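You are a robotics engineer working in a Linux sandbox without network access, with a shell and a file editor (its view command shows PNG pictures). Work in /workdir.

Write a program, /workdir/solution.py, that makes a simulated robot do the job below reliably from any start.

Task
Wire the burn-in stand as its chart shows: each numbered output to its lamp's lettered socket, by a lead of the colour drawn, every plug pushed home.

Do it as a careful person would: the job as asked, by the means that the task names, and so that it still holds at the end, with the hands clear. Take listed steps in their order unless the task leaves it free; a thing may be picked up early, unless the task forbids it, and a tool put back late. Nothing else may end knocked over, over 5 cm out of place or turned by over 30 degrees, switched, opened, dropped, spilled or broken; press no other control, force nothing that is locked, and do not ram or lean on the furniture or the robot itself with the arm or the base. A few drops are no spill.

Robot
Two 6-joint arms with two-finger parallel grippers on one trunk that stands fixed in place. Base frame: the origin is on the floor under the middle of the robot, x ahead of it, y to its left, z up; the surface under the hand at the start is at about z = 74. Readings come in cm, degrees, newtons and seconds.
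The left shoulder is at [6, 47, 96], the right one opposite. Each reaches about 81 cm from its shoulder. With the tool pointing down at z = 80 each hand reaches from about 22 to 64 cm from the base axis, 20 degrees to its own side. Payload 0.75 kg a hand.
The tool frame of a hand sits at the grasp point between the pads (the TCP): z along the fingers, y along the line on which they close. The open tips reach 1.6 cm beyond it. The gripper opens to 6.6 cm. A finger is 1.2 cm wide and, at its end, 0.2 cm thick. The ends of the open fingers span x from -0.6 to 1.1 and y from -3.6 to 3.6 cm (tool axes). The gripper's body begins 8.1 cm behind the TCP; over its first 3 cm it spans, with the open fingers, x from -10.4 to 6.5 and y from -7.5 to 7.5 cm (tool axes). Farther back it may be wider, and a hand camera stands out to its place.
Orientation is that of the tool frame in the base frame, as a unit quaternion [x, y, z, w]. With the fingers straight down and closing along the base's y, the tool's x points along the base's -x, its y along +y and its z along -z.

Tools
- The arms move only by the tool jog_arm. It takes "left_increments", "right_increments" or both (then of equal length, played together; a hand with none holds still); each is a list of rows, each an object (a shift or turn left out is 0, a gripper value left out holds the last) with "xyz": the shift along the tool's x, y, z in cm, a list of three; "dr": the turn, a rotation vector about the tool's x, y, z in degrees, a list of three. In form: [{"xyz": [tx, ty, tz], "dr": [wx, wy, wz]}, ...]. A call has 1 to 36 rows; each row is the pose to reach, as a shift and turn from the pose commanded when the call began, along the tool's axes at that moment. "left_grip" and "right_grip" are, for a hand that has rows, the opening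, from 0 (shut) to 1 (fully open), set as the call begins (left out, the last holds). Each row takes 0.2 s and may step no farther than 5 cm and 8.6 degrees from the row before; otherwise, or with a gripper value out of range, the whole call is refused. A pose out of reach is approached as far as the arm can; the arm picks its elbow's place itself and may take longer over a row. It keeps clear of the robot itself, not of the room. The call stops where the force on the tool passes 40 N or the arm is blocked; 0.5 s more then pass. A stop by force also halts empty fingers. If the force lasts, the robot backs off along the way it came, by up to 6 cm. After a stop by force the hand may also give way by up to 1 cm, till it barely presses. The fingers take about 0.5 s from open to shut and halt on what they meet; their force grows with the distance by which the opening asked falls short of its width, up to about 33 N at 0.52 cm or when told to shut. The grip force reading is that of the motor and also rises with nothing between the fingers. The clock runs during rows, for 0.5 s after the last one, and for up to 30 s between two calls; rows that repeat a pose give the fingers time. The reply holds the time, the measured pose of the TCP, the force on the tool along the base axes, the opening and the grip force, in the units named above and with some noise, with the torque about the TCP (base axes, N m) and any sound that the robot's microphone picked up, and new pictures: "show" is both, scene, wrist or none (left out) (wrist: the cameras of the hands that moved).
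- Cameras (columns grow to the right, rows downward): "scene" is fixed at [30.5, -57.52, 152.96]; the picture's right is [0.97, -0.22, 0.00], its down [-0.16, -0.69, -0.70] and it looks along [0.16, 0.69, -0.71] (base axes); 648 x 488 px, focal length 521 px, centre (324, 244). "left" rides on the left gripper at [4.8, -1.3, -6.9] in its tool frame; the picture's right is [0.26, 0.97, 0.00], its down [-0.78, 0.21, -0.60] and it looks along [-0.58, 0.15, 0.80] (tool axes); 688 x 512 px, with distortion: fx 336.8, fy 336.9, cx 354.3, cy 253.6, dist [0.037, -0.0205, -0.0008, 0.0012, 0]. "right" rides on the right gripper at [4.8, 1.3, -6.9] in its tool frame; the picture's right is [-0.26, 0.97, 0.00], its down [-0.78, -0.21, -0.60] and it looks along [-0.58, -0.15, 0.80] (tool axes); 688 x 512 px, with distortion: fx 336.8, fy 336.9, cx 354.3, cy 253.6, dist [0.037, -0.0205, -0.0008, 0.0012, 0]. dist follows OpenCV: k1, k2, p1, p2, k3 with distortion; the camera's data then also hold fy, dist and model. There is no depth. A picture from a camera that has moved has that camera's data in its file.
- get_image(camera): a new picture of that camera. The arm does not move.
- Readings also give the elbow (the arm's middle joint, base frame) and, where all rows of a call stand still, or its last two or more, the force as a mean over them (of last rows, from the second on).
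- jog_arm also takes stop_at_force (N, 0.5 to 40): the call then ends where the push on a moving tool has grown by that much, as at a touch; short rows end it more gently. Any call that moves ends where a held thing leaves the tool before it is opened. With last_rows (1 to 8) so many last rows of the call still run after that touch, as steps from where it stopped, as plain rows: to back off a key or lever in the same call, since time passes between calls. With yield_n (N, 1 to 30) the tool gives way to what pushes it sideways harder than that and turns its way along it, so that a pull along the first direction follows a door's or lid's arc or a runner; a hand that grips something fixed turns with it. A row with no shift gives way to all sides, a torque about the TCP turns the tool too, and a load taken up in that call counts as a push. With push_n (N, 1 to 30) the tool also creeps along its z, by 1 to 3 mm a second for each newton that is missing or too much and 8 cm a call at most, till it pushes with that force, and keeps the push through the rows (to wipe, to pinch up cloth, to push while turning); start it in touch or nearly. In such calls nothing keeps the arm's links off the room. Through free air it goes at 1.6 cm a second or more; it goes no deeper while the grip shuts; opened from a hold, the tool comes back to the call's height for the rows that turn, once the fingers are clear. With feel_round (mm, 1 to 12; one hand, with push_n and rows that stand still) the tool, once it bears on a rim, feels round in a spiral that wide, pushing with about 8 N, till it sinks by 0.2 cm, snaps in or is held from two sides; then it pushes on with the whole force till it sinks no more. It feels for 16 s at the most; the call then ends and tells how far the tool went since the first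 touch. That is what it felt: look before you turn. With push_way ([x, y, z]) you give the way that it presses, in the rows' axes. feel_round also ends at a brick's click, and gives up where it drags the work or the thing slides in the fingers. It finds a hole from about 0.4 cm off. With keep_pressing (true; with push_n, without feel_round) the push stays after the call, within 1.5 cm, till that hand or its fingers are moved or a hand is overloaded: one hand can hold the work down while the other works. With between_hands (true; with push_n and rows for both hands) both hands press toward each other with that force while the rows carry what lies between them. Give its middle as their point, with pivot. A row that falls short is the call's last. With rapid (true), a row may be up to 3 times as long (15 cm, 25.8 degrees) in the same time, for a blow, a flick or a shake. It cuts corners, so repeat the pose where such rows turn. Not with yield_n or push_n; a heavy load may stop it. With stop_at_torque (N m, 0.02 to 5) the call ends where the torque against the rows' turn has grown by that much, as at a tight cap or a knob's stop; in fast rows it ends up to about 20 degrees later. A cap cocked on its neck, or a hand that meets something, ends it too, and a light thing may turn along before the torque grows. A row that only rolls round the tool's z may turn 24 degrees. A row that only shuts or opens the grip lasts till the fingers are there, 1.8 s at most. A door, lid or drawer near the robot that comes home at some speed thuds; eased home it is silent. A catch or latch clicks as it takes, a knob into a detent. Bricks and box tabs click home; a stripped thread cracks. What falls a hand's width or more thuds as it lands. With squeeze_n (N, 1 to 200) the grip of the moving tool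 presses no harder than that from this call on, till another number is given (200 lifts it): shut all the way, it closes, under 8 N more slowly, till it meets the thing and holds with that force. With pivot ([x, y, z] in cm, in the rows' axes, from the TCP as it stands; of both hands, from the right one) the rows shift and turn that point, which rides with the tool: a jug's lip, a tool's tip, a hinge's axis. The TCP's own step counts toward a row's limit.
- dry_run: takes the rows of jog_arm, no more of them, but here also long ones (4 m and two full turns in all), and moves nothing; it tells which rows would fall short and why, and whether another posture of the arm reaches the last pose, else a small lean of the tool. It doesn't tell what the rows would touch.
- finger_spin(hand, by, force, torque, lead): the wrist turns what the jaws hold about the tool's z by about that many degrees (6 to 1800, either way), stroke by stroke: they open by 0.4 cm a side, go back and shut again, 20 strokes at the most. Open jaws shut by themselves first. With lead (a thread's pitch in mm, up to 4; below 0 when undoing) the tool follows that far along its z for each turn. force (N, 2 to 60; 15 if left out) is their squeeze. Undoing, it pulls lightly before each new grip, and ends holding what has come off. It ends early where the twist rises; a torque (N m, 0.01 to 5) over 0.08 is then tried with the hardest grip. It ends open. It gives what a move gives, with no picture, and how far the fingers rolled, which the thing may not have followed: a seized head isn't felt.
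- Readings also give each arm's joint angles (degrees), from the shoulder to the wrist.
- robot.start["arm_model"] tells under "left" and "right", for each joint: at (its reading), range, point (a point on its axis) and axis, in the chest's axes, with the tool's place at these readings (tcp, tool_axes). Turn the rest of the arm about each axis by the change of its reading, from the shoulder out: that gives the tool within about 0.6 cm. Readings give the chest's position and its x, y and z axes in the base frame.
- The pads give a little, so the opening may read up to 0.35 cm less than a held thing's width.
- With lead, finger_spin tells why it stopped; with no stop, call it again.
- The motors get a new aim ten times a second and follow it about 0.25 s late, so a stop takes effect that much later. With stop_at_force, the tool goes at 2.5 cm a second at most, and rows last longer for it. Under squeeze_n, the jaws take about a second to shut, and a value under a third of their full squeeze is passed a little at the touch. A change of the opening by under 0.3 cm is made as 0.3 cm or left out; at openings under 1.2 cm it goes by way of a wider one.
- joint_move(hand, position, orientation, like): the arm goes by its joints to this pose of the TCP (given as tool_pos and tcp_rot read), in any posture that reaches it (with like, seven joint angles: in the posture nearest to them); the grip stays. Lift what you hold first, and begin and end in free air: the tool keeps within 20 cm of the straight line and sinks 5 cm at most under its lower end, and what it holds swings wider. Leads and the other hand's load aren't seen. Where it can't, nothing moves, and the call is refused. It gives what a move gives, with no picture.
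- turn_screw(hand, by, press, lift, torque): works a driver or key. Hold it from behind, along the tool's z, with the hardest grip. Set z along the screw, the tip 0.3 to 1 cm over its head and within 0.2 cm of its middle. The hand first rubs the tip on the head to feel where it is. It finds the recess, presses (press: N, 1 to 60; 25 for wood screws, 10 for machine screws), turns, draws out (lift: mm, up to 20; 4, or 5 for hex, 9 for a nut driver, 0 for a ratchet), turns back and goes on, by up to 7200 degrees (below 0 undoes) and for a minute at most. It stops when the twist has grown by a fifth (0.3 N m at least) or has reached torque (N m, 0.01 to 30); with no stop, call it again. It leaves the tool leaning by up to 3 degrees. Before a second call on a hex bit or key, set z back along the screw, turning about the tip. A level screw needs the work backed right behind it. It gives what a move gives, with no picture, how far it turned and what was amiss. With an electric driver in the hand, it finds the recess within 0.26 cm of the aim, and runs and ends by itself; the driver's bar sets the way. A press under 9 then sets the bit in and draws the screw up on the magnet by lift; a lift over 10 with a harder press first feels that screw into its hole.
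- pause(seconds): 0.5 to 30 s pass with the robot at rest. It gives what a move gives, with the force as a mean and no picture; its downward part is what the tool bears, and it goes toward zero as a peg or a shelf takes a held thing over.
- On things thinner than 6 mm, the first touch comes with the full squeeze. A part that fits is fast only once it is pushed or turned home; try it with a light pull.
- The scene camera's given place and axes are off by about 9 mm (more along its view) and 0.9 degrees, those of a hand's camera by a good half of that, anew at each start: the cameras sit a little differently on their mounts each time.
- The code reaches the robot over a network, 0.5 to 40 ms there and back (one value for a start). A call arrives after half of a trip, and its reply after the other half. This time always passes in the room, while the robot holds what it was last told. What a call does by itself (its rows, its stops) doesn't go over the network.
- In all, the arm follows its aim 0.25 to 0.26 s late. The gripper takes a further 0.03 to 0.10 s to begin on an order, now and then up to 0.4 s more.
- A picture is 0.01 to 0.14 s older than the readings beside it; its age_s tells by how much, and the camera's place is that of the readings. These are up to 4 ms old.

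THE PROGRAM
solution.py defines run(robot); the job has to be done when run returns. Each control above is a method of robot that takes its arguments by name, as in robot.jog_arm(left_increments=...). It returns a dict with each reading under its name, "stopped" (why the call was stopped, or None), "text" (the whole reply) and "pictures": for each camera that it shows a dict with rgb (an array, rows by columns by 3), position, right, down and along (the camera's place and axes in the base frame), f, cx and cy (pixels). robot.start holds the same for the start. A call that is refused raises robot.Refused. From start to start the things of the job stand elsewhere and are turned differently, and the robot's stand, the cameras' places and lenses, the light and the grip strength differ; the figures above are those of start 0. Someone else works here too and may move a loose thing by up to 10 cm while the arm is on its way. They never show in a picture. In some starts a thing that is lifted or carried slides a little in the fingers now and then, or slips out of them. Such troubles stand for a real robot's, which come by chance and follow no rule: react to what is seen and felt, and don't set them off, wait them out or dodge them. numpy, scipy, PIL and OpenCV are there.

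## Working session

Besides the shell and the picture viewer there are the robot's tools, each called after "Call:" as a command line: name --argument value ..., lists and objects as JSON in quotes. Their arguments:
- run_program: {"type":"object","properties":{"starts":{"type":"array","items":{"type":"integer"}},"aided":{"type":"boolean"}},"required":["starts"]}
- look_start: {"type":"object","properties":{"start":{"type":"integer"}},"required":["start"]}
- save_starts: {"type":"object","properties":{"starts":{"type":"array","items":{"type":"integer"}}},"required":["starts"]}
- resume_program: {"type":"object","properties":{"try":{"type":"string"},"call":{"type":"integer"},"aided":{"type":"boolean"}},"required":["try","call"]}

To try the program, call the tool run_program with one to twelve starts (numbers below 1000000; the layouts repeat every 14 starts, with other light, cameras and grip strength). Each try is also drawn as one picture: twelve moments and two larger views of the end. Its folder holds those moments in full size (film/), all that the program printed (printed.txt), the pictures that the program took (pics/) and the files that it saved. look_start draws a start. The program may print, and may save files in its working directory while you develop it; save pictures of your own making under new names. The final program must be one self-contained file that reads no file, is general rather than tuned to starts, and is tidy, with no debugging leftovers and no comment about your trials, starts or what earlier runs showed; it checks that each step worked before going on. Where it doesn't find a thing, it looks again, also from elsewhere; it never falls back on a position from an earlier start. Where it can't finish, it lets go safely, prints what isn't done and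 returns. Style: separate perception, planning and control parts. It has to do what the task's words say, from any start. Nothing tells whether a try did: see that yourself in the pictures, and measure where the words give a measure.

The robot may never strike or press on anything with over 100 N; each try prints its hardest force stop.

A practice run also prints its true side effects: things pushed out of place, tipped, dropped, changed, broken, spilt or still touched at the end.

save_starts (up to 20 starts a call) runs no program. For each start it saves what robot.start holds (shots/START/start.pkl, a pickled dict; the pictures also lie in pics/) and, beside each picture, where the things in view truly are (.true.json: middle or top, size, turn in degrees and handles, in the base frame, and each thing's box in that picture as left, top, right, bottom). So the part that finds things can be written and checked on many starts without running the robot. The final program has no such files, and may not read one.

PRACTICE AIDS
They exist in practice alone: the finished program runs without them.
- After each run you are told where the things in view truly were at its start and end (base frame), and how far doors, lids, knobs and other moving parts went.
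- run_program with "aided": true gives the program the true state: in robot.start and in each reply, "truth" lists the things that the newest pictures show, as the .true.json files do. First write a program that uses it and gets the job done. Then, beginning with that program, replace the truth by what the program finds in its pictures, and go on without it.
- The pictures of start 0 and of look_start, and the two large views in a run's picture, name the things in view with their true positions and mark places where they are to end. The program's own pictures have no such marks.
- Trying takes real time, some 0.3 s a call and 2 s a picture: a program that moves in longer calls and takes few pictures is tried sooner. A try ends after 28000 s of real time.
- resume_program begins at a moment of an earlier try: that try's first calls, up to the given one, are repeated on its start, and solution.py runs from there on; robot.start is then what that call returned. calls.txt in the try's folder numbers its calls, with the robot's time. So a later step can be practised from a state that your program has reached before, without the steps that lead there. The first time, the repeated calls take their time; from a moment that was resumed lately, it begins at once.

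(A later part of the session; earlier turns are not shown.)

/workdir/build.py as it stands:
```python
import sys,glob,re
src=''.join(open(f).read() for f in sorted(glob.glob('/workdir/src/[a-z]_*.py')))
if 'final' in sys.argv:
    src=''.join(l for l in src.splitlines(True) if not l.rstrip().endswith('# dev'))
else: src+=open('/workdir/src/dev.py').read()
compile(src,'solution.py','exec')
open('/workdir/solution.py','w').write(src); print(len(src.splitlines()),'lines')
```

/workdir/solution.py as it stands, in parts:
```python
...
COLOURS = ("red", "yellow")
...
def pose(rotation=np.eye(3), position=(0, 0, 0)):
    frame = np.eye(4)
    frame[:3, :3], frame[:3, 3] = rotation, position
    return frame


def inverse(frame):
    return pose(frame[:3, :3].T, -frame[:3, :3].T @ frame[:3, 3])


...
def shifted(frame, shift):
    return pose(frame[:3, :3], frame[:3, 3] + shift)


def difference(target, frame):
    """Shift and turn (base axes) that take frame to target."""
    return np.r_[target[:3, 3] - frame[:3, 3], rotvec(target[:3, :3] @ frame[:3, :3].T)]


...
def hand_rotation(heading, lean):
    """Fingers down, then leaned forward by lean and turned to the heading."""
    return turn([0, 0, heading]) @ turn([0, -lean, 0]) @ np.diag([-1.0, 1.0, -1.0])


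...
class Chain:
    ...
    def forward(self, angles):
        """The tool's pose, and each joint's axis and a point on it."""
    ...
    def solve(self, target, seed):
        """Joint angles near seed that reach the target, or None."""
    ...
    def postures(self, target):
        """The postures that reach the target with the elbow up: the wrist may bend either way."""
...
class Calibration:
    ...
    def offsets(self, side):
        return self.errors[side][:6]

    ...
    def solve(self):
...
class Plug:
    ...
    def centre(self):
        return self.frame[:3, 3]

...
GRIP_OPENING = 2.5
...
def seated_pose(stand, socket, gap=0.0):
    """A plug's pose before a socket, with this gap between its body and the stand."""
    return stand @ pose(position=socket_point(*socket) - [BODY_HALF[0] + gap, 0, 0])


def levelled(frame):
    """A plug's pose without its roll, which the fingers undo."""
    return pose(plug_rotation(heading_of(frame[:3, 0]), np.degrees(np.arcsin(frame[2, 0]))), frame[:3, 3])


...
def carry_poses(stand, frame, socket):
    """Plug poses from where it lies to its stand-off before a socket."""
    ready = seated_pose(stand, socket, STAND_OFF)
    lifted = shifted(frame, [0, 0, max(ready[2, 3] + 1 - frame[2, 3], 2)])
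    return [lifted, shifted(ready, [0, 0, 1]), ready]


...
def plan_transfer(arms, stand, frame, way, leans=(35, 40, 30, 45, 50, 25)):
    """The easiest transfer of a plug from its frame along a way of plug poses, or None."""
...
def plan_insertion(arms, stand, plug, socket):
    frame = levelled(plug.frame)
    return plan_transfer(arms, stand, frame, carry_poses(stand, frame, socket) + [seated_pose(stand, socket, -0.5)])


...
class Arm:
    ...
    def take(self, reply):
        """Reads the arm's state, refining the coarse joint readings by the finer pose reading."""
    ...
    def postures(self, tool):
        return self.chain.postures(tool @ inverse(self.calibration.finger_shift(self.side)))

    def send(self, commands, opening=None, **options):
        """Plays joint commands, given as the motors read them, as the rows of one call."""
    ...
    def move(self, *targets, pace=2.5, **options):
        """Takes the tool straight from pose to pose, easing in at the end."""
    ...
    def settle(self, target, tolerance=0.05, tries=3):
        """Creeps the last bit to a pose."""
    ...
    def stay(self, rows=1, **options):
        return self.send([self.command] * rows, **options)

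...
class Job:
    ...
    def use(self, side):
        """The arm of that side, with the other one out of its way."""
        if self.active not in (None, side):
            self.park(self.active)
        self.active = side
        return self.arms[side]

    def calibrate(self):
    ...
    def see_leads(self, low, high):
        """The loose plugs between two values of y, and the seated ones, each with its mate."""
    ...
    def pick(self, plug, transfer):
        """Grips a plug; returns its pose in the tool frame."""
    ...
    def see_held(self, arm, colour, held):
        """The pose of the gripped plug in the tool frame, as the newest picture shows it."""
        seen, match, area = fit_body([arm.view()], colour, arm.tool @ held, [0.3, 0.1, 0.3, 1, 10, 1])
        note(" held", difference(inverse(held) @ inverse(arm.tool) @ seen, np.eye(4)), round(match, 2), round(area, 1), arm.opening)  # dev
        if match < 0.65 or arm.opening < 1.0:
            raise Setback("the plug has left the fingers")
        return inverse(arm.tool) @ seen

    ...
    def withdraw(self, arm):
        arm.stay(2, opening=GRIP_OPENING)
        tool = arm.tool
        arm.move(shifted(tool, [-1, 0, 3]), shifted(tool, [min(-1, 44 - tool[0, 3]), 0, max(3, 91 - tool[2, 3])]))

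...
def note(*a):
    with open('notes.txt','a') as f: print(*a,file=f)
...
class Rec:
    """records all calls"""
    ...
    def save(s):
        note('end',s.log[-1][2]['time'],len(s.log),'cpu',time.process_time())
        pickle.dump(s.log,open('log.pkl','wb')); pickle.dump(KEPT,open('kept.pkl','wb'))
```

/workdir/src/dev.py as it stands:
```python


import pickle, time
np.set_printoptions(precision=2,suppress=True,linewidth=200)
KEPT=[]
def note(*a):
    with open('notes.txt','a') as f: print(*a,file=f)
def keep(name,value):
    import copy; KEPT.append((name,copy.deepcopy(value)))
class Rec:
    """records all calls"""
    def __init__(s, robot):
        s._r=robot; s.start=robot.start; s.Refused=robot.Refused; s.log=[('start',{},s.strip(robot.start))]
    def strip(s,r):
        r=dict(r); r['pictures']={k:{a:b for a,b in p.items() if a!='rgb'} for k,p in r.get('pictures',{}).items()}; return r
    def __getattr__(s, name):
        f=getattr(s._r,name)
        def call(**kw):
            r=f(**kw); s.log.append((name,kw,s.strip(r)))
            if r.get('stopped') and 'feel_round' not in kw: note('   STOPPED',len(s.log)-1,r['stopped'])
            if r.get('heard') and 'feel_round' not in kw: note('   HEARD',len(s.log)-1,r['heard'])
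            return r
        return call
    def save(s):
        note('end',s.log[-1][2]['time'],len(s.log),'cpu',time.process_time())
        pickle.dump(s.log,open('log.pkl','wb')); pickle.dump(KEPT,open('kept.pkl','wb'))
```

View /workdir/tmp/m.png

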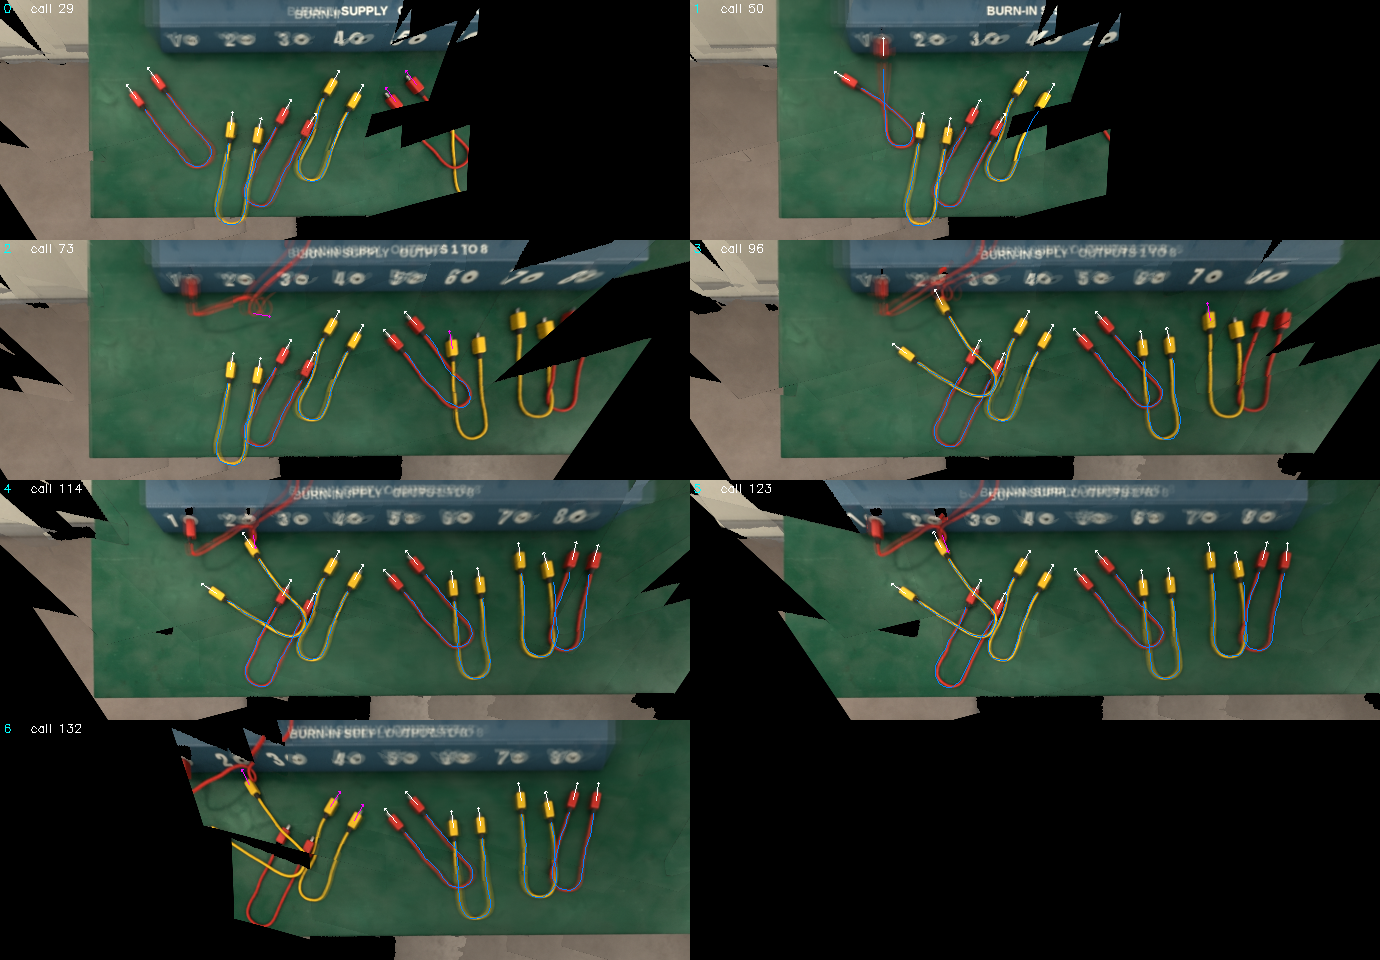

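View /workdir/runs/008_start6/film/07_196s.png

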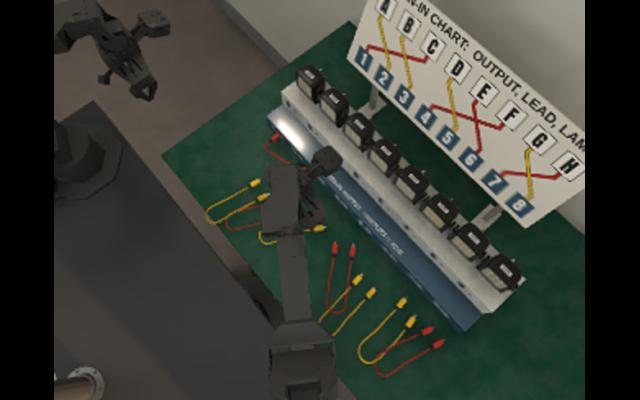

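```bash
cd /workdir && cat > exp6.py <<'E'


def jump(arm, posture):
    command = posture - arm.calibration.offsets(arm.side)
    tool = arm.chain.forward(command)[0]
    like = np.zeros(7); like[arm.chain.used] = command
    t0 = arm.reply["time"]
    r = arm.robot.joint_move(hand=arm.side, position=tool[:3, 3].tolist(), orientation=Rotation.from_matrix(tool[:3, :3]).as_quat().tolist(), like=like.tolist())
    arm.take(r); arm.command = command
    note("jump", round(r["time"] - t0, 1), arm.command - arm.read_angles, r["stopped"], r["text"][-200:].split("\n")[-1])


def experiment(job):
    job.calibrate()
    stand = job.stand
    arm = job.use("left")
    P = arm.postures(pose(hand_rotation(0, 10), [34, 20, 95]))
    note(P)
    jump(arm, min(P, key=lambda p: abs(p[3])))
    arm.stay(2); note(arm.command - arm.read_angles)
    loose, _ = job.see_leads(5, 35)
    best = None
    for p in loose:
        if p.mate is None: continue
        for c in range(1, 5):
            d = abs(job.calibration.socket(0, c)[1] - p.centre[1]) + 0.2 * abs(p.heading) + 0.2 * abs(p.centre[1] - 18)
            if best is None or d < best[0]: best = d, p, (0, c)
    _, plug, socket = best
    note("wire", COLOURS[plug.colour], plug.centre, round(plug.heading), "->", socket, job.calibration.socket(*socket))
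    transfer = plan_insertion([arm], stand, plug, socket)
    held = job.pick(plug, transfer)
    colour = plug.colour
    arm.move(*[place @ inverse(held) for place in carry_poses(stand, arm.tool @ held, socket)], pace=1.5, show="wrist")
    held = job.see_held(arm, colour, held)
    seat = seated_pose(stand, socket)
    def state(tag):
        note(tag, "call", len(job.robot.log) - 1, "plug", difference(arm.tool @ held, seat), "lead", arm.command - arm.read_angles, "F", arm.reply.get("left_mean force", arm.force), arm.reply.get("heard"))
    for dy, dz in ((0, 0), (0.1, 0), (-0.1, 0), (0.2, 0), (-0.2, 0), (0, 0.1), (0, -0.1), (0, 0.2), (0, -0.2), (0.32, 0), (0, 0.32), (0, -0.32)):
        target = shifted(seated_pose(stand, socket, 1.3), [0, dy, dz]) @ inverse(held)
        arm.move(shifted(target, [-0.5, 0, 0]), pace=0.5)
        arm.move(target, pace=0.3)
        arm.settle(target)
        state(f"off {dy} {dz} before")
        arm.move(shifted(seated_pose(stand, socket, 0.5), [0, dy, dz]) @ inverse(held), pace=0.15, hold=3)
        state(f"off {dy} {dz} in    ")
        arm.droop[:] = 0
        if arm.reply.get("heard"): break
    target = seated_pose(stand, socket, 1.3) @ inverse(held)
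    arm.move(shifted(target, [-0.5, 0, 0]), pace=0.5, show="wrist")
    held = job.see_held(arm, colour, held)
    target = seated_pose(stand, socket, 1.3) @ inverse(held)
    arm.move(target, pace=0.3)
    arm.settle(target)
    state("mouth")
    base = arm.chain.forward(arm.command)[0]
    for k in range(1, 30):
        q = arm.chain.solve(shifted(base, stand[:3, 0] * 0.2 * k), arm.command)
        arm.send([q] * 4, **({"show": "wrist"} if k % 3 == 0 else {}))
        state(f"push {0.2*k:.1f}")
        if arm.reply.get("heard") or arm.reply["stopped"] or np.linalg.norm(arm.force) > 30: break
    arm.stay(3, show="wrist"); state("after")
    arm.stay(3, opening=GRIP_OPENING, show="wrist"); state("open")
    job.withdraw(arm)
    job.seated[socket] = colour
    loose, _ = job.see_leads(5, 35)
    plug = max([p for p in loose if p.mate is not None and p.mate.socket is None], key=lambda p: -abs(p.centre[1] - 30))
    frame = levelled(plug.frame)
    way = [shifted(frame, [0, 0, h]) for h in (5, 12, 20, 28, 36)]
    transfer = plan_transfer([arm], stand, frame, way[:2], leans=(35, 30, 25, 20, 10))
    note("lift", plug.centre, plug.heading, transfer.lean)
    held = job.pick(plug, transfer)
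    for place in way + way[::-1][1:]:
        arm.move(place @ inverse(held), pace=1.5)
        job.robot.get_image(camera="scene")
        note("at", place[:3, 3], arm.force, arm.opening)
    arm.move(frame @ inverse(held), pace=1)
    job.withdraw(arm)
    job.see_leads(5, 35)


def run(robot):
    robot = Rec(robot)
    try:
        experiment(Job(robot))
    finally:
        robot.save()
E
python3 build.py && cat exp6.py >> solution.py && python3 -m py_compile solution.py
```

```text
1217 lines
```

Call:
run_program --starts '[0,3,6]'

```text
start 0: the program ran to its end; ended at 319 s after 169 calls; force stops 0; side effects: none; picture: runs/009_start0/film.png
truly, at the start (base frame, cm): red lead middle [30.0, 19.2, 74.3]; red plug middle [39.2, 21.5, 74.6], turned -90.0 degrees; red plug middle [39.2, 16.9, 74.6], turned -90.0 degrees; yellow lead middle [26.1, 29.4, 74.3]; yellow plug middle [35.5, 31.0, 74.6], turned -94.0 degrees; yellow plug middle [35.2, 26.4, 74.6], turned -94.0 degrees; yellow lead middle [29.3, -17.2, 74.4]; yellow plug middle [38.4, -14.8, 74.7], turned -90.0 degrees; yellow plug middle [38.7, -19.5, 74.6], turned -91.0 degrees; red lead middle [28.6, 37.7, 74.3]; red plug middle [35.4, 44.4, 74.6], turned -59.0 degrees; red plug middle [37.7, 40.5, 74.6], turned -59.0 degrees; yellow lead middle [35.9, 14.0, 74.3]; yellow plug middle [45.5, 15.9, 74.6], turned -102.0 degrees; yellow plug middle [44.6, 11.4, 74.6], turned -102.0 degrees; red lead middle [33.3, 1.1, 74.3]
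truly, at the end (base frame, cm): red lead middle [35.7, 21.8, 74.3]; red plug middle [47.4, 19.2, 74.6], turned -109.0 degrees; red plug middle [39.2, 16.9, 74.6], turned -90.0 degrees; yellow lead middle [25.6, 37.1, 74.5]; yellow plug middle [35.4, 31.3, 74.8], turned -128.0 degrees; yellow plug middle [27.0, 29.2, 74.6], turned -129.0 degrees; yellow lead middle [29.3, -17.2, 74.4]; yellow plug middle [38.4, -14.8, 74.7], turned -90.0 degrees; yellow plug middle [38.7, -19.5, 74.6], turned -91.0 degrees; red lead middle [28.6, 37.7, 74.3]; red plug middle [35.4, 44.4, 74.6], turned -59.0 degrees; red plug middle [37.7, 40.5, 74.6], turned -59.0 degrees; yellow lead middle [35.9, 14.0, 74.3]; yellow plug middle [45.5, 15.9, 74.6], turned -102.0 degrees; yellow plug middle [44.6, 11.4, 74.6], turned -102.0 degrees; red lead middle [33.3, 1.1, 74.3]

start 3: the program ran to its end; ended at 330 s after 173 calls; force stops 0; side effects: none; picture: runs/009_start3/film.png
truly, at the start (base frame, cm): red lead middle [33.3, 16.0, 74.4]; red plug middle [40.4, 22.3, 74.6], turned -63.0 degrees; red plug middle [42.6, 18.3, 74.6], turned -62.0 degrees; yellow lead middle [29.1, 33.6, 74.3]; yellow plug middle [38.3, 31.4, 74.6], turned -117.0 degrees; yellow plug middle [36.2, 27.3, 74.6], turned -117.0 degrees; yellow lead middle [30.5, -16.2, 74.5]; yellow plug middle [40.0, -15.9, 74.6], turned -104.0 degrees; yellow plug middle [38.8, -21.2, 74.8], turned -109.0 degrees; red lead middle [26.6, 42.1, 74.3]; red plug middle [36.2, 41.8, 74.6], turned -106.0 degrees; red plug middle [34.9, 37.4, 74.6], turned -106.0 degrees; yellow lead middle [33.1, 11.9, 74.4]; yellow plug middle [42.3, 13.7, 74.7], turned -94.0 degrees; yellow plug middle [42.3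, 9.1, 74.6], turned -93.0 degrees; red lead middle [27.5, -0.9, 74.5]
truly, at the end (base frame, cm): red lead middle [33.7, 15.4, 74.4]; red plug middle [40.4, 22.3, 74.6], turned -62.0 degrees; red plug middle [42.6, 18.4, 74.6], turned -56.0 degrees; yellow lead middle [30.5, 39.3, 74.9]; yellow plug middle [29.6, 31.1, 74.6], turned -155.0 degrees; yellow lead middle [30.5, -16.2, 74.5]; yellow plug middle [40.0, -15.9, 74.6], turned -104.0 degrees; yellow plug middle [38.8, -21.2, 74.8], turned -109.0 degrees; red lead middle [26.7, 42.1, 74.3]; red plug middle [36.2, 41.8, 74.6], turned -106.0 degrees; red plug middle [34.9, 37.4, 74.6], turned -107.0 degrees; yellow lead middle [37.2, 10.5, 74.4]; yellow plug middle [44.5, 15.0, 74.7], turned -91.0 degrees; yellow plug middle [47.9, 8.8, 74.6], turned -88.0 degrees; red lead middle [27.5, -0.9, 74.5]; red plug middle [34.5, 4.5, 74.7], turned 135.0 degrees

start 6: the program ran to its end; ended at 328 s after 173 calls; force stops 1, the hardest at 40 N; side effects: none; picture: runs/009_start6/film.png
truly, at the start (base frame, cm): red lead middle [30.0, 10.2, 74.3]; red plug middle [39.2, 8.0, 74.6], turned -119.0 degrees; red plug middle [37.1, 3.9, 74.6], turned -118.0 degrees; yellow lead middle [27.3, 16.1, 74.4]; yellow plug middle [36.9, 16.7, 74.6], turned -98.0 degrees; yellow plug middle [36.0, 12.2, 74.7], turned -101.0 degrees; yellow lead middle [34.9, -34.7, 74.4]; yellow plug middle [44.9, -31.9, 74.6], turned -86.0 degrees; yellow plug middle [43.3, -36.5, 74.6], turned -81.0 degrees; red lead middle [36.3, 24.8, 74.3]; red plug middle [42.2, 32.3, 74.6], turned -53.0 degrees; red plug middle [45.0, 28.6, 74.6], turned -53.0 degrees; yellow lead middle [34.5, 1.7, 74.3]; yellow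 plug middle [44.1, -0.1, 74.6], turned -121.0 degrees; yellow plug middle [41.7, -4.1, 74.6], turned -121.0 degrees; red lead middle [35.7, -18.7, 74.4]
truly, at the end (base frame, cm): red lead middle [30.0, 10.2, 74.3]; red plug middle [39.2, 8.0, 74.6], turned -119.0 degrees; red plug middle [37.1, 3.9, 74.6], turned -118.0 degrees; yellow lead middle [36.9, 9.6, 75.1]; yellow plug middle [39.4, 19.3, 74.6], turned -40.0 degrees; yellow plug middle [47.8, 11.6, 74.8], turned -70.0 degrees; yellow lead middle [34.9, -34.7, 74.4]; yellow plug middle [44.9, -31.9, 74.6], turned -86.0 degrees; yellow plug middle [43.3, -36.5, 74.6], turned -81.0 degrees; red lead middle [39.5, 18.1, 74.6]; yellow lead middle [34.5, 1.7, 74.3]; yellow plug middle [44.1, -0.1, 74.6], turned -121.0 degrees; yellow plug middle [41.7, -4.1, 74.6], turned -121.0 degrees; red lead middle [35.7, -18.7, 74.4]; red plug middle [41.3, -11.0, 74.6], turned -50.0 degrees; red plug middle [44.2, -14.5, 74.6], turned -50.0 degrees
```

```bash
cd /workdir; for s in 0 3; do echo == $s; grep -v -E '^(left|right) \[|^calibrated|^chart|^ ' runs/009_start$s/notes.txt | cut -c1-200; done
```

```text
== 0
[array([ 47.78,   4.99, 105.99,  -8.3 ,  62.55,  51.14])]
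jump 32.5 [ 0.24 -0.18 -1.03 -0.26 -0.23  0.39] None chest axes: [[1.0, 0.0, 0.0], [0.0, 1.0, 0.0], [0.0, 0.0, 1.0]]
[ 0.23 -0.26 -0.96 -0.12 -0.13  0.3 ]
survey 6 loose 12 paired 10
wire red [39.99 21.39 74.68] 1 -> (0, 2) [51.24 19.59 76.97]
over left 35 0.2 [ 57.13   4.68 126.59 -56.49  40.02 100.39] [ 57.08   4.8  126.9  -56.6   39.92 100.1 ]
off 0 0 before call 41 plug [-1.29 -0.16 -0.03 -0.02  0.01 -0.83] lead [ 0.18 -1.64 -0.13 -0.45  0.09  0.51] F [ 0.8 -1.8 -1.6] None
off 0 0 in     call 42 plug [-0.78 -0.1  -0.01  0.01  0.11  0.39] lead [-0.8  -0.4  -1.13 -0.22 -0.05 -0.22] F [-5.33, 2.32, 1.88] None
off 0.1 0 before call 47 plug [-1.24 -0.    0.08 -0.26  0.21 -0.13] lead [-0.21 -0.33 -0.87 -0.38 -0.01  0.36] F [-2.2  2.   0.9] None
off 0.1 0 in     call 48 plug [-0.76 -0.11 -0.03  0.08  0.07  0.23] lead [-0.72 -0.37 -0.82 -0.68 -0.21  0.07] F [-6.1, 2.25, 3.47] None
off -0.1 0 before call 53 plug [-1.31 -0.12  0.03  0.36 -0.16 -0.44] lead [ 0.18 -1.89  0.15 -0.51 -0.24  0.55] F [ 2.5 -1.1 -2.7] None
off -0.1 0 in     call 54 plug [-0.74 -0.1   0.   -0.39  0.12  0.31] lead [-0.51 -0.46 -1.18  0.04 -0.08 -0.46] F [-6.16, 3.45, 3.49] None
off 0.2 0 before call 59 plug [-1.26  0.19  0.11  0.26 -0.32 -0.54] lead [-0.25 -0.42 -0.07  0.11  0.18 -0.17] F [0.7 0.8 0.8] None
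off 0.2 0 in     call 60 plug [-0.82 -0.1  -0.01 -0.12  0.21  0.38] lead [-0.83 -0.43 -0.79 -0.19 -0.32 -0.26] F [-6.33, 3.13, 3.9] None
off -0.2 0 before call 65 plug [-1.33 -0.09  0.01 -0.07  0.01  0.06] lead [ 0.38 -1.81  0.   -0.19  0.28  0.  ] F [ 2.6 -1.6 -2.8] None
off -0.2 0 in     call 66 plug [-0.78 -0.1   0.01  0.17 -0.07  0.25] lead [-0.45 -0.41 -1.41  0.33 -0.02 -0.91] F [-5.46, 3.27, 2.07] None
off 0 0.1 before call 71 plug [-1.27 -0.09  0.29  0.23 -0.17 -0.07] lead [ 0.34 -0.65 -0.63 -0.71  0.13  0.37] F [-2.3  2.7  1. ] None
off 0 0.1 in     call 72 plug [-0.87 -0.12  0.03 -0.11  0.14  0.36] lead [-0.68 -0.54 -0.97 -0.26 -0.43 -0.4 ] F [-5.8, 3.1, 3.11] None
off 0 -0.1 before call 77 plug [-1.38 -0.06 -0.03 -0.14  0.36  0.2 ] lead [ 0.22 -1.78 -0.6  -0.93 -0.09  0.8 ] F [-0.3  0.8 -2. ] None
off 0 -0.1 in     call 78 plug [-0.71 -0.07  0.03  0.06 -0.25 -0.49] lead [-0.55 -0.24 -1.2  -0.51 -0.22  0.14] F [-6.13, 3.3, 3.76] None
off 0 0.2 before call 83 plug [-1.12  0.07  0.38  0.36 -0.31  0.13] lead [ 0.31 -0.66 -0.61 -0.55 -0.04  0.23] F [-2.1  0.8  1.3] None
off 0 0.2 in     call 84 plug [-0.81 -0.07  0.11 -0.4   0.27 -0.01] lead [-0.41 -0.44 -1.16 -0.05  0.08 -0.26] F [-4.92, 2.17, 2.14] None
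off 0 -0.2 before call 89 plug [-1.15  0.   -0.11  0.04 -0.24 -0.39] lead [-0.19 -0.61 -0.02 -0.01  0.06  0.05] F [0.7 0.3 0.8] None
off 0 -0.2 in     call 90 plug [-0.89 -0.11 -0.01  0.1   0.11  0.23] lead [-0.7  -0.15 -1.24 -0.06 -0.19 -0.27] F [-9.63, 4.49, 6.89] None
off 0.32 0 before call 92 plug [-1.28  0.32  0.01  0.05  0.21  0.13] lead [-0.19 -1.73 -0.56 -0.84  0.13  0.86] F [ 0.7 -1.3 -2.4] None
off 0.32 0 in     call 93 plug [-0.81 -0.07  0.04 -0.66  0.05 -0.31] lead [-0.59 -0.32 -0.93 -0.65  0.37  0.18] F [-4.29, 1.78, 1.73] None
off 0 0.32 before call 98 plug [-1.32 -0.2   0.43 -0.18 -0.14 -0.26] lead [ 0.26 -0.56 -0.76  0.45  0.12 -0.54] F [-0.1 -0.4  0.7] None
off 0 0.32 in     call 99 plug [-0.84 -0.09  0.07  0.16  0.35  0.22] lead [-0.69 -0.74 -0.91  0.09  0.11 -0.74] F [-3.81, 1.89, 0.18] None
off 0 -0.32 before call 104 plug [-1.16  0.04 -0.06  0.06 -0.29 -0.02] lead [ 0.33 -0.29 -0.82 -0.47  0.14  0.12] F [-1.4  1.7  1.1] None
off 0 -0.32 in     call 105 plug [-0.89 -0.14 -0.63  0.08  0.17 -0.09] lead [-0.69 -0.49 -1.22  0.51 -0.16 -1.08] F [-5.42, 2.61, 1.9] None
mouth call 110 plug [-1.21 -0.06  0.05  0.14 -0.04 -0.44] lead [-0.25 -0.59  0.16 -0.31 -0.11  0.36] F [ 0.4 -0.7  1.4] None
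push 0.2 call 111 plug [-1.19  0.06 -0.06  0.24  0.06 -0.36] lead [-0.33 -0.55 -0.21 -0.08 -0.14 -0.06] F [-0.58, 0.18, 1.15] None
push 0.4 call 112 plug [-1.13  0.22 -0.17  0.36  0.25 -0.26] lead [-0.3  -0.48 -0.56 -0.09 -0.15 -0.14] F [-1.66, 1.16, 0.76] None
push 0.6 call 113 plug [-1.03  0.33 -0.25  0.58  0.38 -0.32] lead [-0.3  -0.46 -0.78 -0.1  -0.19 -0.03] F [-2.21, 1.73, 1.02] None
push 0.8 call 114 plug [-0.92  0.24 -0.31  0.52  0.51 -0.29] lead [-0.42 -0.52 -0.73 -0.4  -0.22  0.07] F [-3.77, 2.11, 1.85] None
push 1.0 call 115 plug [-0.92  0.21 -0.35  0.5   0.64 -0.3 ] lead [-0.6  -0.4  -1.01 -0.47 -0.23 -0.07] F [-5.41, 2.4, 2.07] None
push 1.2 call 116 plug [-0.93  0.14 -0.45  0.61  0.88 -0.4 ] lead [-0.8  -0.41 -1.12 -0.82 -0.3   0.17] F [-8.68, 3.45, 2.89] None
push 1.4 call 117 plug [-0.89  0.05 -0.64  0.69  1.   -0.47] lead [-1.01 -0.62 -1.17 -0.75 -0.33 -0.05] F [-10.7, 3.86, 3.55] None
push 1.6 call 118 plug [-0.91  0.   -0.7   0.77  1.11 -0.61] lead [-1.22 -0.53 -1.46 -0.71 -0.35 -0.18] F [-12.51, 4.1, 4.21] None
push 1.8 call 119 plug [-0.9  -0.06 -0.8   0.79  1.3  -0.63] lead [-1.41 -0.54 -1.59 -0.93 -0.39 -0.16] F [-14.47, 4.75, 4.66] None
push 2.0 call 120 plug [-0.89 -0.18 -0.95  0.83  1.5  -0.76] lead [-1.63 -0.66 -1.66 -1.09 -0.38 -0.14] F [-16.25, 5.16, 4.87] None
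push 2.2 call 121 plug [-0.87 -0.25 -1.05  0.93  1.67 -0.91] lead [-1.81 -0.67 -1.81 -1.2  -0.4  -0.08] F [-18.24, 5.83, 5.62] None
push 2.4 call 122 plug [-0.87 -0.3  -1.13  0.99  1.76 -0.96] lead [-2.01 -0.64 -2.03 -1.17 -0.47 -0.27] F [-20.11, 6.68, 5.96] None
push 2.6 call 123 plug [-0.88 -0.4  -1.22  1.02  2.   -0.93] lead [-2.24 -0.66 -2.1  -1.59 -0.6  -0.11] F [-21.87, 7.04, 6.53] None
push 2.8 call 124 plug [-0.85 -0.47 -1.32  1.09  2.13 -1.  ] lead [-2.43 -0.69 -2.24 -1.64 -0.64 -0.2 ] F [-24.34, 7.66, 7.6] None
push 3.0 call 125 plug [-0.85 -0.5  -1.4   1.12  2.18 -0.98] lead [-2.64 -0.66 -2.52 -1.43 -0.69 -0.65] F [-27.01, 9.67, 9.53] None
push 3.2 call 126 plug [-0.84 -0.56 -1.53  1.31  2.45 -1.04] lead [-2.83 -0.74 -2.55 -1.83 -0.87 -0.32] F [-30.34, 10.39, 10.82] None
after call 127 plug [-0.85 -0.57 -1.55  1.35  2.45 -1.03] lead [-2.85 -0.78 -2.52 -1.84 -0.92 -0.33] F [-30.9, 10.63, 10.9] None
open call 128 plug [ 0.64 -0.55 -0.84  0.52  1.08 -1.26] lead [-1.57 -0.86 -1.07 -0.85 -0.14  0.08] F [-15.25, 4.36, 4.41] None
survey 6 loose 12 paired 12
lift [36.25 30.83 74.69] -4.662166071920171 35
over left 35 0.2 [ 46.04 -14.17 146.03 -49.68  29.78  81.51] [ 46.08 -14.02 146.18 -49.75  29.72  81.57]
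at [36.25 30.83 79.69] [ 0.5  0.3 -2.6] 1.18
at [36.25 30.83 86.69] [ 0.2 -0.3 -2.1] 1.18
at [36.25 30.83 94.69] [-1.   0.  -1.9] 1.18
at [ 36.25  30.83 102.69] [-0.2 -0.7 -2.8] 1.18
at [ 36.25  30.83 110.69] [-1.8  1.9 -2.1] 1.18
at [ 36.25  30.83 102.69] [0.7 0.1 1.6] 1.18
at [36.25 30.83 94.69] [1.2 0.9 1.2] 1.18
at [36.25 30.83 86.69] [ 0.  -0.1  1. ] 1.18
at [36.25 30.83 79.69] [1.3 0.5 1.4] 1.18
survey 6 loose 12 paired 10
end 319.1 170 cpu 26.381599982
== 3
[array([ 47.65,   4.72, 106.57,  -8.31,  62.21,  51.06])]
jump 37.7 [ 0.05 -0.22 -0.99 -0.04 -0.4   0.19] None chest axes: [[1.0, 0.0, 0.0], [0.0, 1.0, 0.0], [0.0, 0.0, 1.0]]
[ 0.06 -0.37 -0.87  0.05 -0.27  0.18]
survey 6 loose 10 paired 8
wire yellow [42.09  9.24 74.68] -1 -> (0, 3) [50.3  10.98 76.9 ]
over left 35 0.2 [ 63.81  22.06 102.48 -52.58  47.49  96.95] [ 63.91  21.74 102.52 -52.78  47.63  96.79]
off 0 0 before call 40 plug [-1.3  -0.03 -0.03 -0.    0.31 -0.03] lead [-0.31 -1.81 -0.86 -0.47 -0.17 -0.03] F [-1.6  0.2 -2. ] None
off 0 0 in     call 41 plug [-0.87 -0.34 -0.05  0.13  0.34 -0.34] lead [-0.79 -0.71 -0.67 -1.15 -0.45  0.54] F [-6.12, 3.62, 1.61] None
off 0.1 0 before call 46 plug [-1.35  0.09  0.   -0.12 -0.03  0.12] lead [ 0.33 -0.77 -0.94  0.06  0.3  -0.14] F [0.1 0.3 0.3] None
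off 0.1 0 in     call 47 plug [-0.77  0.05 -0.07  0.12  0.08  0.3 ] lead [-0.57 -0.79 -1.04  0.03 -0.1  -0.61] F [-3.99, 3.36, 1.22] None
off -0.1 0 before call 52 plug [-1.16 -0.12  0.12 -0.45 -0.16  0.47] lead [-0.28 -0.81 -0.87 -0.07  0.33 -0.74] F [-1.1  1.3  0.7] None
off -0.1 0 in     call 53 plug [-0.85 -0.25  0.1   0.35  0.18 -0.17] lead [-0.72 -0.6  -0.96 -0.47 -0.19 -0.39] F [-5.46, 3.45, 1.45] None
off 0.2 0 before call 58 plug [-1.2   0.24 -0.06 -0.02 -0.   -0.43] lead [-0.27 -0.93 -0.02 -0.11  0.06 -0.19] F [ 0.3 -0.1  0. ] None
off 0.2 0 in     call 59 plug [-0.76  0.12  0.13 -0.33  0.32  0.21] lead [-0.43 -0.54 -1.17 -0.25  0.34 -0.13] F [-3.81, 2.31, 0.62] None
off -0.2 0 before call 64 plug [-1.21 -0.33  0.08 -0.2  -0.02  0.02] lead [-0.29 -2.13 -0.61 -0.81 -0.29  0.5 ] F [ 0.  -0.6 -2.1] None
off -0.2 0 in     call 65 plug [-0.87 -0.38  0.13 -0.11  0.17  0.1 ] lead [-0.74 -0.61 -0.84 -0.68 -0.26  0.05] F [-5.01, 3.0, 1.27] None
off 0 0.1 before call 70 plug [-1.23 -0.16  0.3   0.03 -0.11 -0.31] lead [-0.37 -1.96 -0.64 -0.69 -0.38  0.31] F [ 1.1 -1.  -2.6] None
off 0 0.1 in     call 71 plug [-0.86 -0.42  0.32 -0.85  0.09 -0.15] lead [-0.78 -0.41 -1.27 -0.5   0.09 -0.1 ] F [-6.78, 3.5, 2.04] None
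off 0 -0.1 before call 76 plug [-1.36  0.01 -0.21 -0.05  0.15 -0.01] lead [ 0.23 -1.34 -0.83 -0.73  0.17  0.41] F [-1.   0.5 -1.3] None
off 0 -0.1 in     call 77 plug [-0.85 -0.01 -0.43  0.12  0.42  0.3 ] lead [-0.62 -0.42 -0.97 -0.56 -0.05 -0.2 ] F [-4.21, 2.98, 1.36] None
off 0 0.2 before call 80 plug [-1.33  0.01  0.19 -0.23  0.22  0.29] lead [-0.35 -0.81 -0.84 -0.24  0.18  0.06] F [-2.1  2.   0.4] None
off 0 0.2 in     call 81 plug [-0.84 -0.14  0.29 -0.33  0.17  0.22] lead [-0.67 -0.48 -1.2  -0.51  0.14 -0.36] F [-7.54, 4.22, 1.98] None
off 0 -0.2 before call 86 plug [-1.33 -0.   -0.35  0.03  0.14 -0.22] lead [ 0.24 -2.2   0.21 -0.87 -0.28  0.66] F [ 2.  -1.2 -2.3] None
off 0 -0.2 in     call 87 plug [-0.76  0.01 -0.06 -0.25  0.22  0.36] lead [-0.49 -0.49 -1.06 -0.78 -0.11  0.13] F [-6.2, 4.72, 2.06] None
off 0.32 0 before call 92 plug [-1.5   0.32 -0.15 -0.14  0.35  0.1 ] lead [ 0.21 -0.5  -0.23 -0.14 -0.01 -0.31] F [ 0.   0.1 -0.3] None
off 0.32 0 in     call 93 plug [-0.84  0.07 -0.08  0.02  0.34 -0.43] lead [-0.64 -0.47 -1.18 -0.64  0.35  0.16] F [-3.82, 2.14, 0.11] None
off 0 0.32 before call 98 plug [-1.19 -0.18  0.54 -0.15 -0.1  -0.09] lead [ 0.21 -0.73 -0.57 -0.74 -0.3   0.52] F [-2.2  1.4  1.3] None
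off 0 0.32 in     call 99 plug [-0.88 -0.18  0.4  -0.63  0.21 -0.01] lead [-0.62 -0.27 -1.21 -0.46  0.16 -0.28] F [-5.0, 2.63, 1.8] None
off 0 -0.32 before call 104 plug [-1.26  0.16 -0.29  0.47 -0.27 -0.02] lead [ 0.22 -0.79  0.07 -0.57 -0.12  0.58] F [ 0.3 -1.   0.1] None
off 0 -0.32 in     call 105 plug [-0.85 -0.02 -0.16 -0.39  0.15  0.54] lead [-0.63 -0.27 -1.37 -0.29 -0.55 -0.48] F [-10.08, 7.79, 6.01] None
mouth call 110 plug [-1.35  0.12 -0.08  0.16  0.4   0.49] lead [-0.23 -2.18 -0.61 -0.35 -0.19  0.13] F [-0.2 -0.2 -2.1] None
push 0.2 call 111 plug [-1.12  0.05  0.1   0.02  0.3   0.35] lead [-0.23 -1.97 -0.63 -0.35 -0.12  0.25] F [-0.55, 0.13, -1.69] None
push 0.4 call 112 plug [-0.9  -0.01  0.32 -0.17  0.16  0.46] lead [-0.27 -1.72 -0.65 -0.35 -0.17  0.13] F [-1.15, 0.55, -1.6] None
push 0.6 call 113 plug [-0.9  -0.05  0.35 -0.22  0.23  0.4 ] lead [-0.43 -1.5  -0.99 -0.34 -0.11 -0.03] F [-2.06, 1.1, -1.33] None
push 0.8 call 114 plug [-0.9  -0.12  0.41 -0.34  0.45  0.54] lead [-0.59 -1.3  -1.12 -0.74 -0.24  0.  ] F [-5.5, 2.37, -1.06] None
push 1.0 call 115 plug [-0.9  -0.15  0.42 -0.27  0.48  0.45] lead [-0.79 -1.12 -1.44 -0.64 -0.25 -0.18] F [-6.34, 3.23, -0.37] None
push 1.2 call 116 plug [-0.9  -0.24  0.51 -0.34  0.64  0.53] lead [-0.98 -0.91 -1.57 -0.94 -0.41 -0.18] F [-9.61, 4.89, -0.27] None
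push 1.4 call 117 plug [-0.88 -0.31  0.53 -0.29  0.8   0.47] lead [-1.15 -0.8  -1.67 -1.15 -0.52 -0.05] F [-12.13, 6.38, 0.96] None
push 1.6 call 118 plug [-0.9  -0.48  0.5  -0.22  0.94  0.41] lead [-1.43 -0.82 -1.61 -1.34 -0.75 -0.04] F [-14.1, 6.93, 1.47] None
push 1.8 call 119 plug [-0.85 -0.62  0.45 -0.29  0.98  0.31] lead [-1.63 -0.83 -1.68 -1.32 -0.68 -0.2 ] F [-13.9, 6.67, 1.58] None
push 2.0 call 120 plug [-0.84 -0.7   0.44 -0.16  1.17  0.13] lead [-1.8  -0.75 -1.78 -1.55 -0.8   0.05] F [-15.71, 7.74, 2.25] None
push 2.2 call 121 plug [-0.84 -0.84  0.37 -0.05  1.31  0.  ] lead [-2.05 -0.81 -1.77 -1.66 -0.93  0.09] F [-18.27, 8.38, 3.43] None
push 2.4 call 122 plug [-0.83 -0.97  0.32 -0.06  1.37 -0.09] lead [-2.28 -0.79 -1.87 -1.65 -0.93 -0.08] F [-19.26, 8.43, 4.27] None
push 2.6 call 123 plug [-0.8  -1.11  0.24 -0.03  1.54 -0.21] lead [-2.47 -0.85 -1.85 -1.83 -0.98  0.01] F [-20.75, 9.02, 4.32] None
push 2.8 call 124 plug [-0.83 -1.18  0.18  0.05  1.7  -0.26] lead [-2.69 -0.79 -2.03 -1.93 -1.06 -0.06] F [-21.49, 9.57, 4.16] None
push 3.0 call 125 plug [-0.81 -1.3   0.1   0.09  1.79 -0.49] lead [-2.87 -0.79 -2.16 -1.93 -0.99 -0.05] F [-22.76, 9.33, 4.87] None
push 3.2 call 126 plug [-0.81 -1.38  0.05  0.16  1.93 -0.49] lead [-3.07 -0.77 -2.28 -2.   -1.1  -0.16] F [-23.88, 9.77, 5.16] None
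push 3.4 call 127 plug [-0.8  -1.54 -0.06  0.18  2.14 -0.59] lead [-3.28 -0.88 -2.2  -2.24 -1.19 -0.06] F [-25.02, 10.37, 5.01] None
push 3.6 call 128 plug [-0.81 -1.64 -0.11  0.32  2.3  -0.78] lead [-3.5  -0.84 -2.32 -2.35 -1.27  0.05] F [-26.54, 11.11, 5.02] None
push 3.8 call 129 plug [-0.79 -1.74 -0.19  0.33  2.43 -0.81] lead [-3.68 -0.85 -2.41 -2.42 -1.31 -0.06] F [-27.36, 11.23, 5.28] None
push 4.0 call 130 plug [-0.77 -1.86 -0.23  0.4   2.54 -0.96] lead [-3.87 -0.83 -2.48 -2.49 -1.37 -0.02] F [-28.96, 11.5, 5.78] None
after call 131 plug [-0.77 -1.88 -0.24  0.37  2.57 -0.93] lead [-3.87 -0.88 -2.41 -2.56 -1.39  0.  ] F [-28.16, 11.23, 5.35] None
open call 132 plug [ 0.62 -1.78  0.41 -0.55  1.24 -0.86] lead [-2.75 -0.94 -1.31 -1.77 -0.59  0.21] F [-16.87, 4.09, 2.42] None
survey 6 loose 10 paired 8
lift [38.11 31.6  74.61] -28.103987078608675 10
over left 10 2.7 [ 24.17  -5.69 131.48   2.2   41.39  -4.97] [ 24.57  -6.07 131.22   1.2   41.79  -4.39]
at [38.11 31.6  79.61] [ 2.5 -0.1 -1.4] 1.19
at [38.11 31.6  86.61] [ 0.   0.5 -2.3] 1.19
at [38.11 31.6  94.61] [ 0.7  0.3 -1.3] 1.19
at [ 38.11  31.6  102.61] [ 0.2  1.1 -2.2] 1.19
at [ 38.11  31.6  110.61] [-1.7  0.4 -2.2] 1.19
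at [ 38.11  31.6  102.61] [0.1 0.3 0.8] 1.19
at [38.11 31.6  94.61] [-0.2 -0.7  0.8] 1.19
at [38.11 31.6  86.61] [-0.2  0.8  0.9] 1.19
at [38.11 31.6  79.61] [ 0.6 -0.7  1.2] 1.19
survey 6 loose 10 paired 8
end 329.9 174 cpu 23.325731823
```

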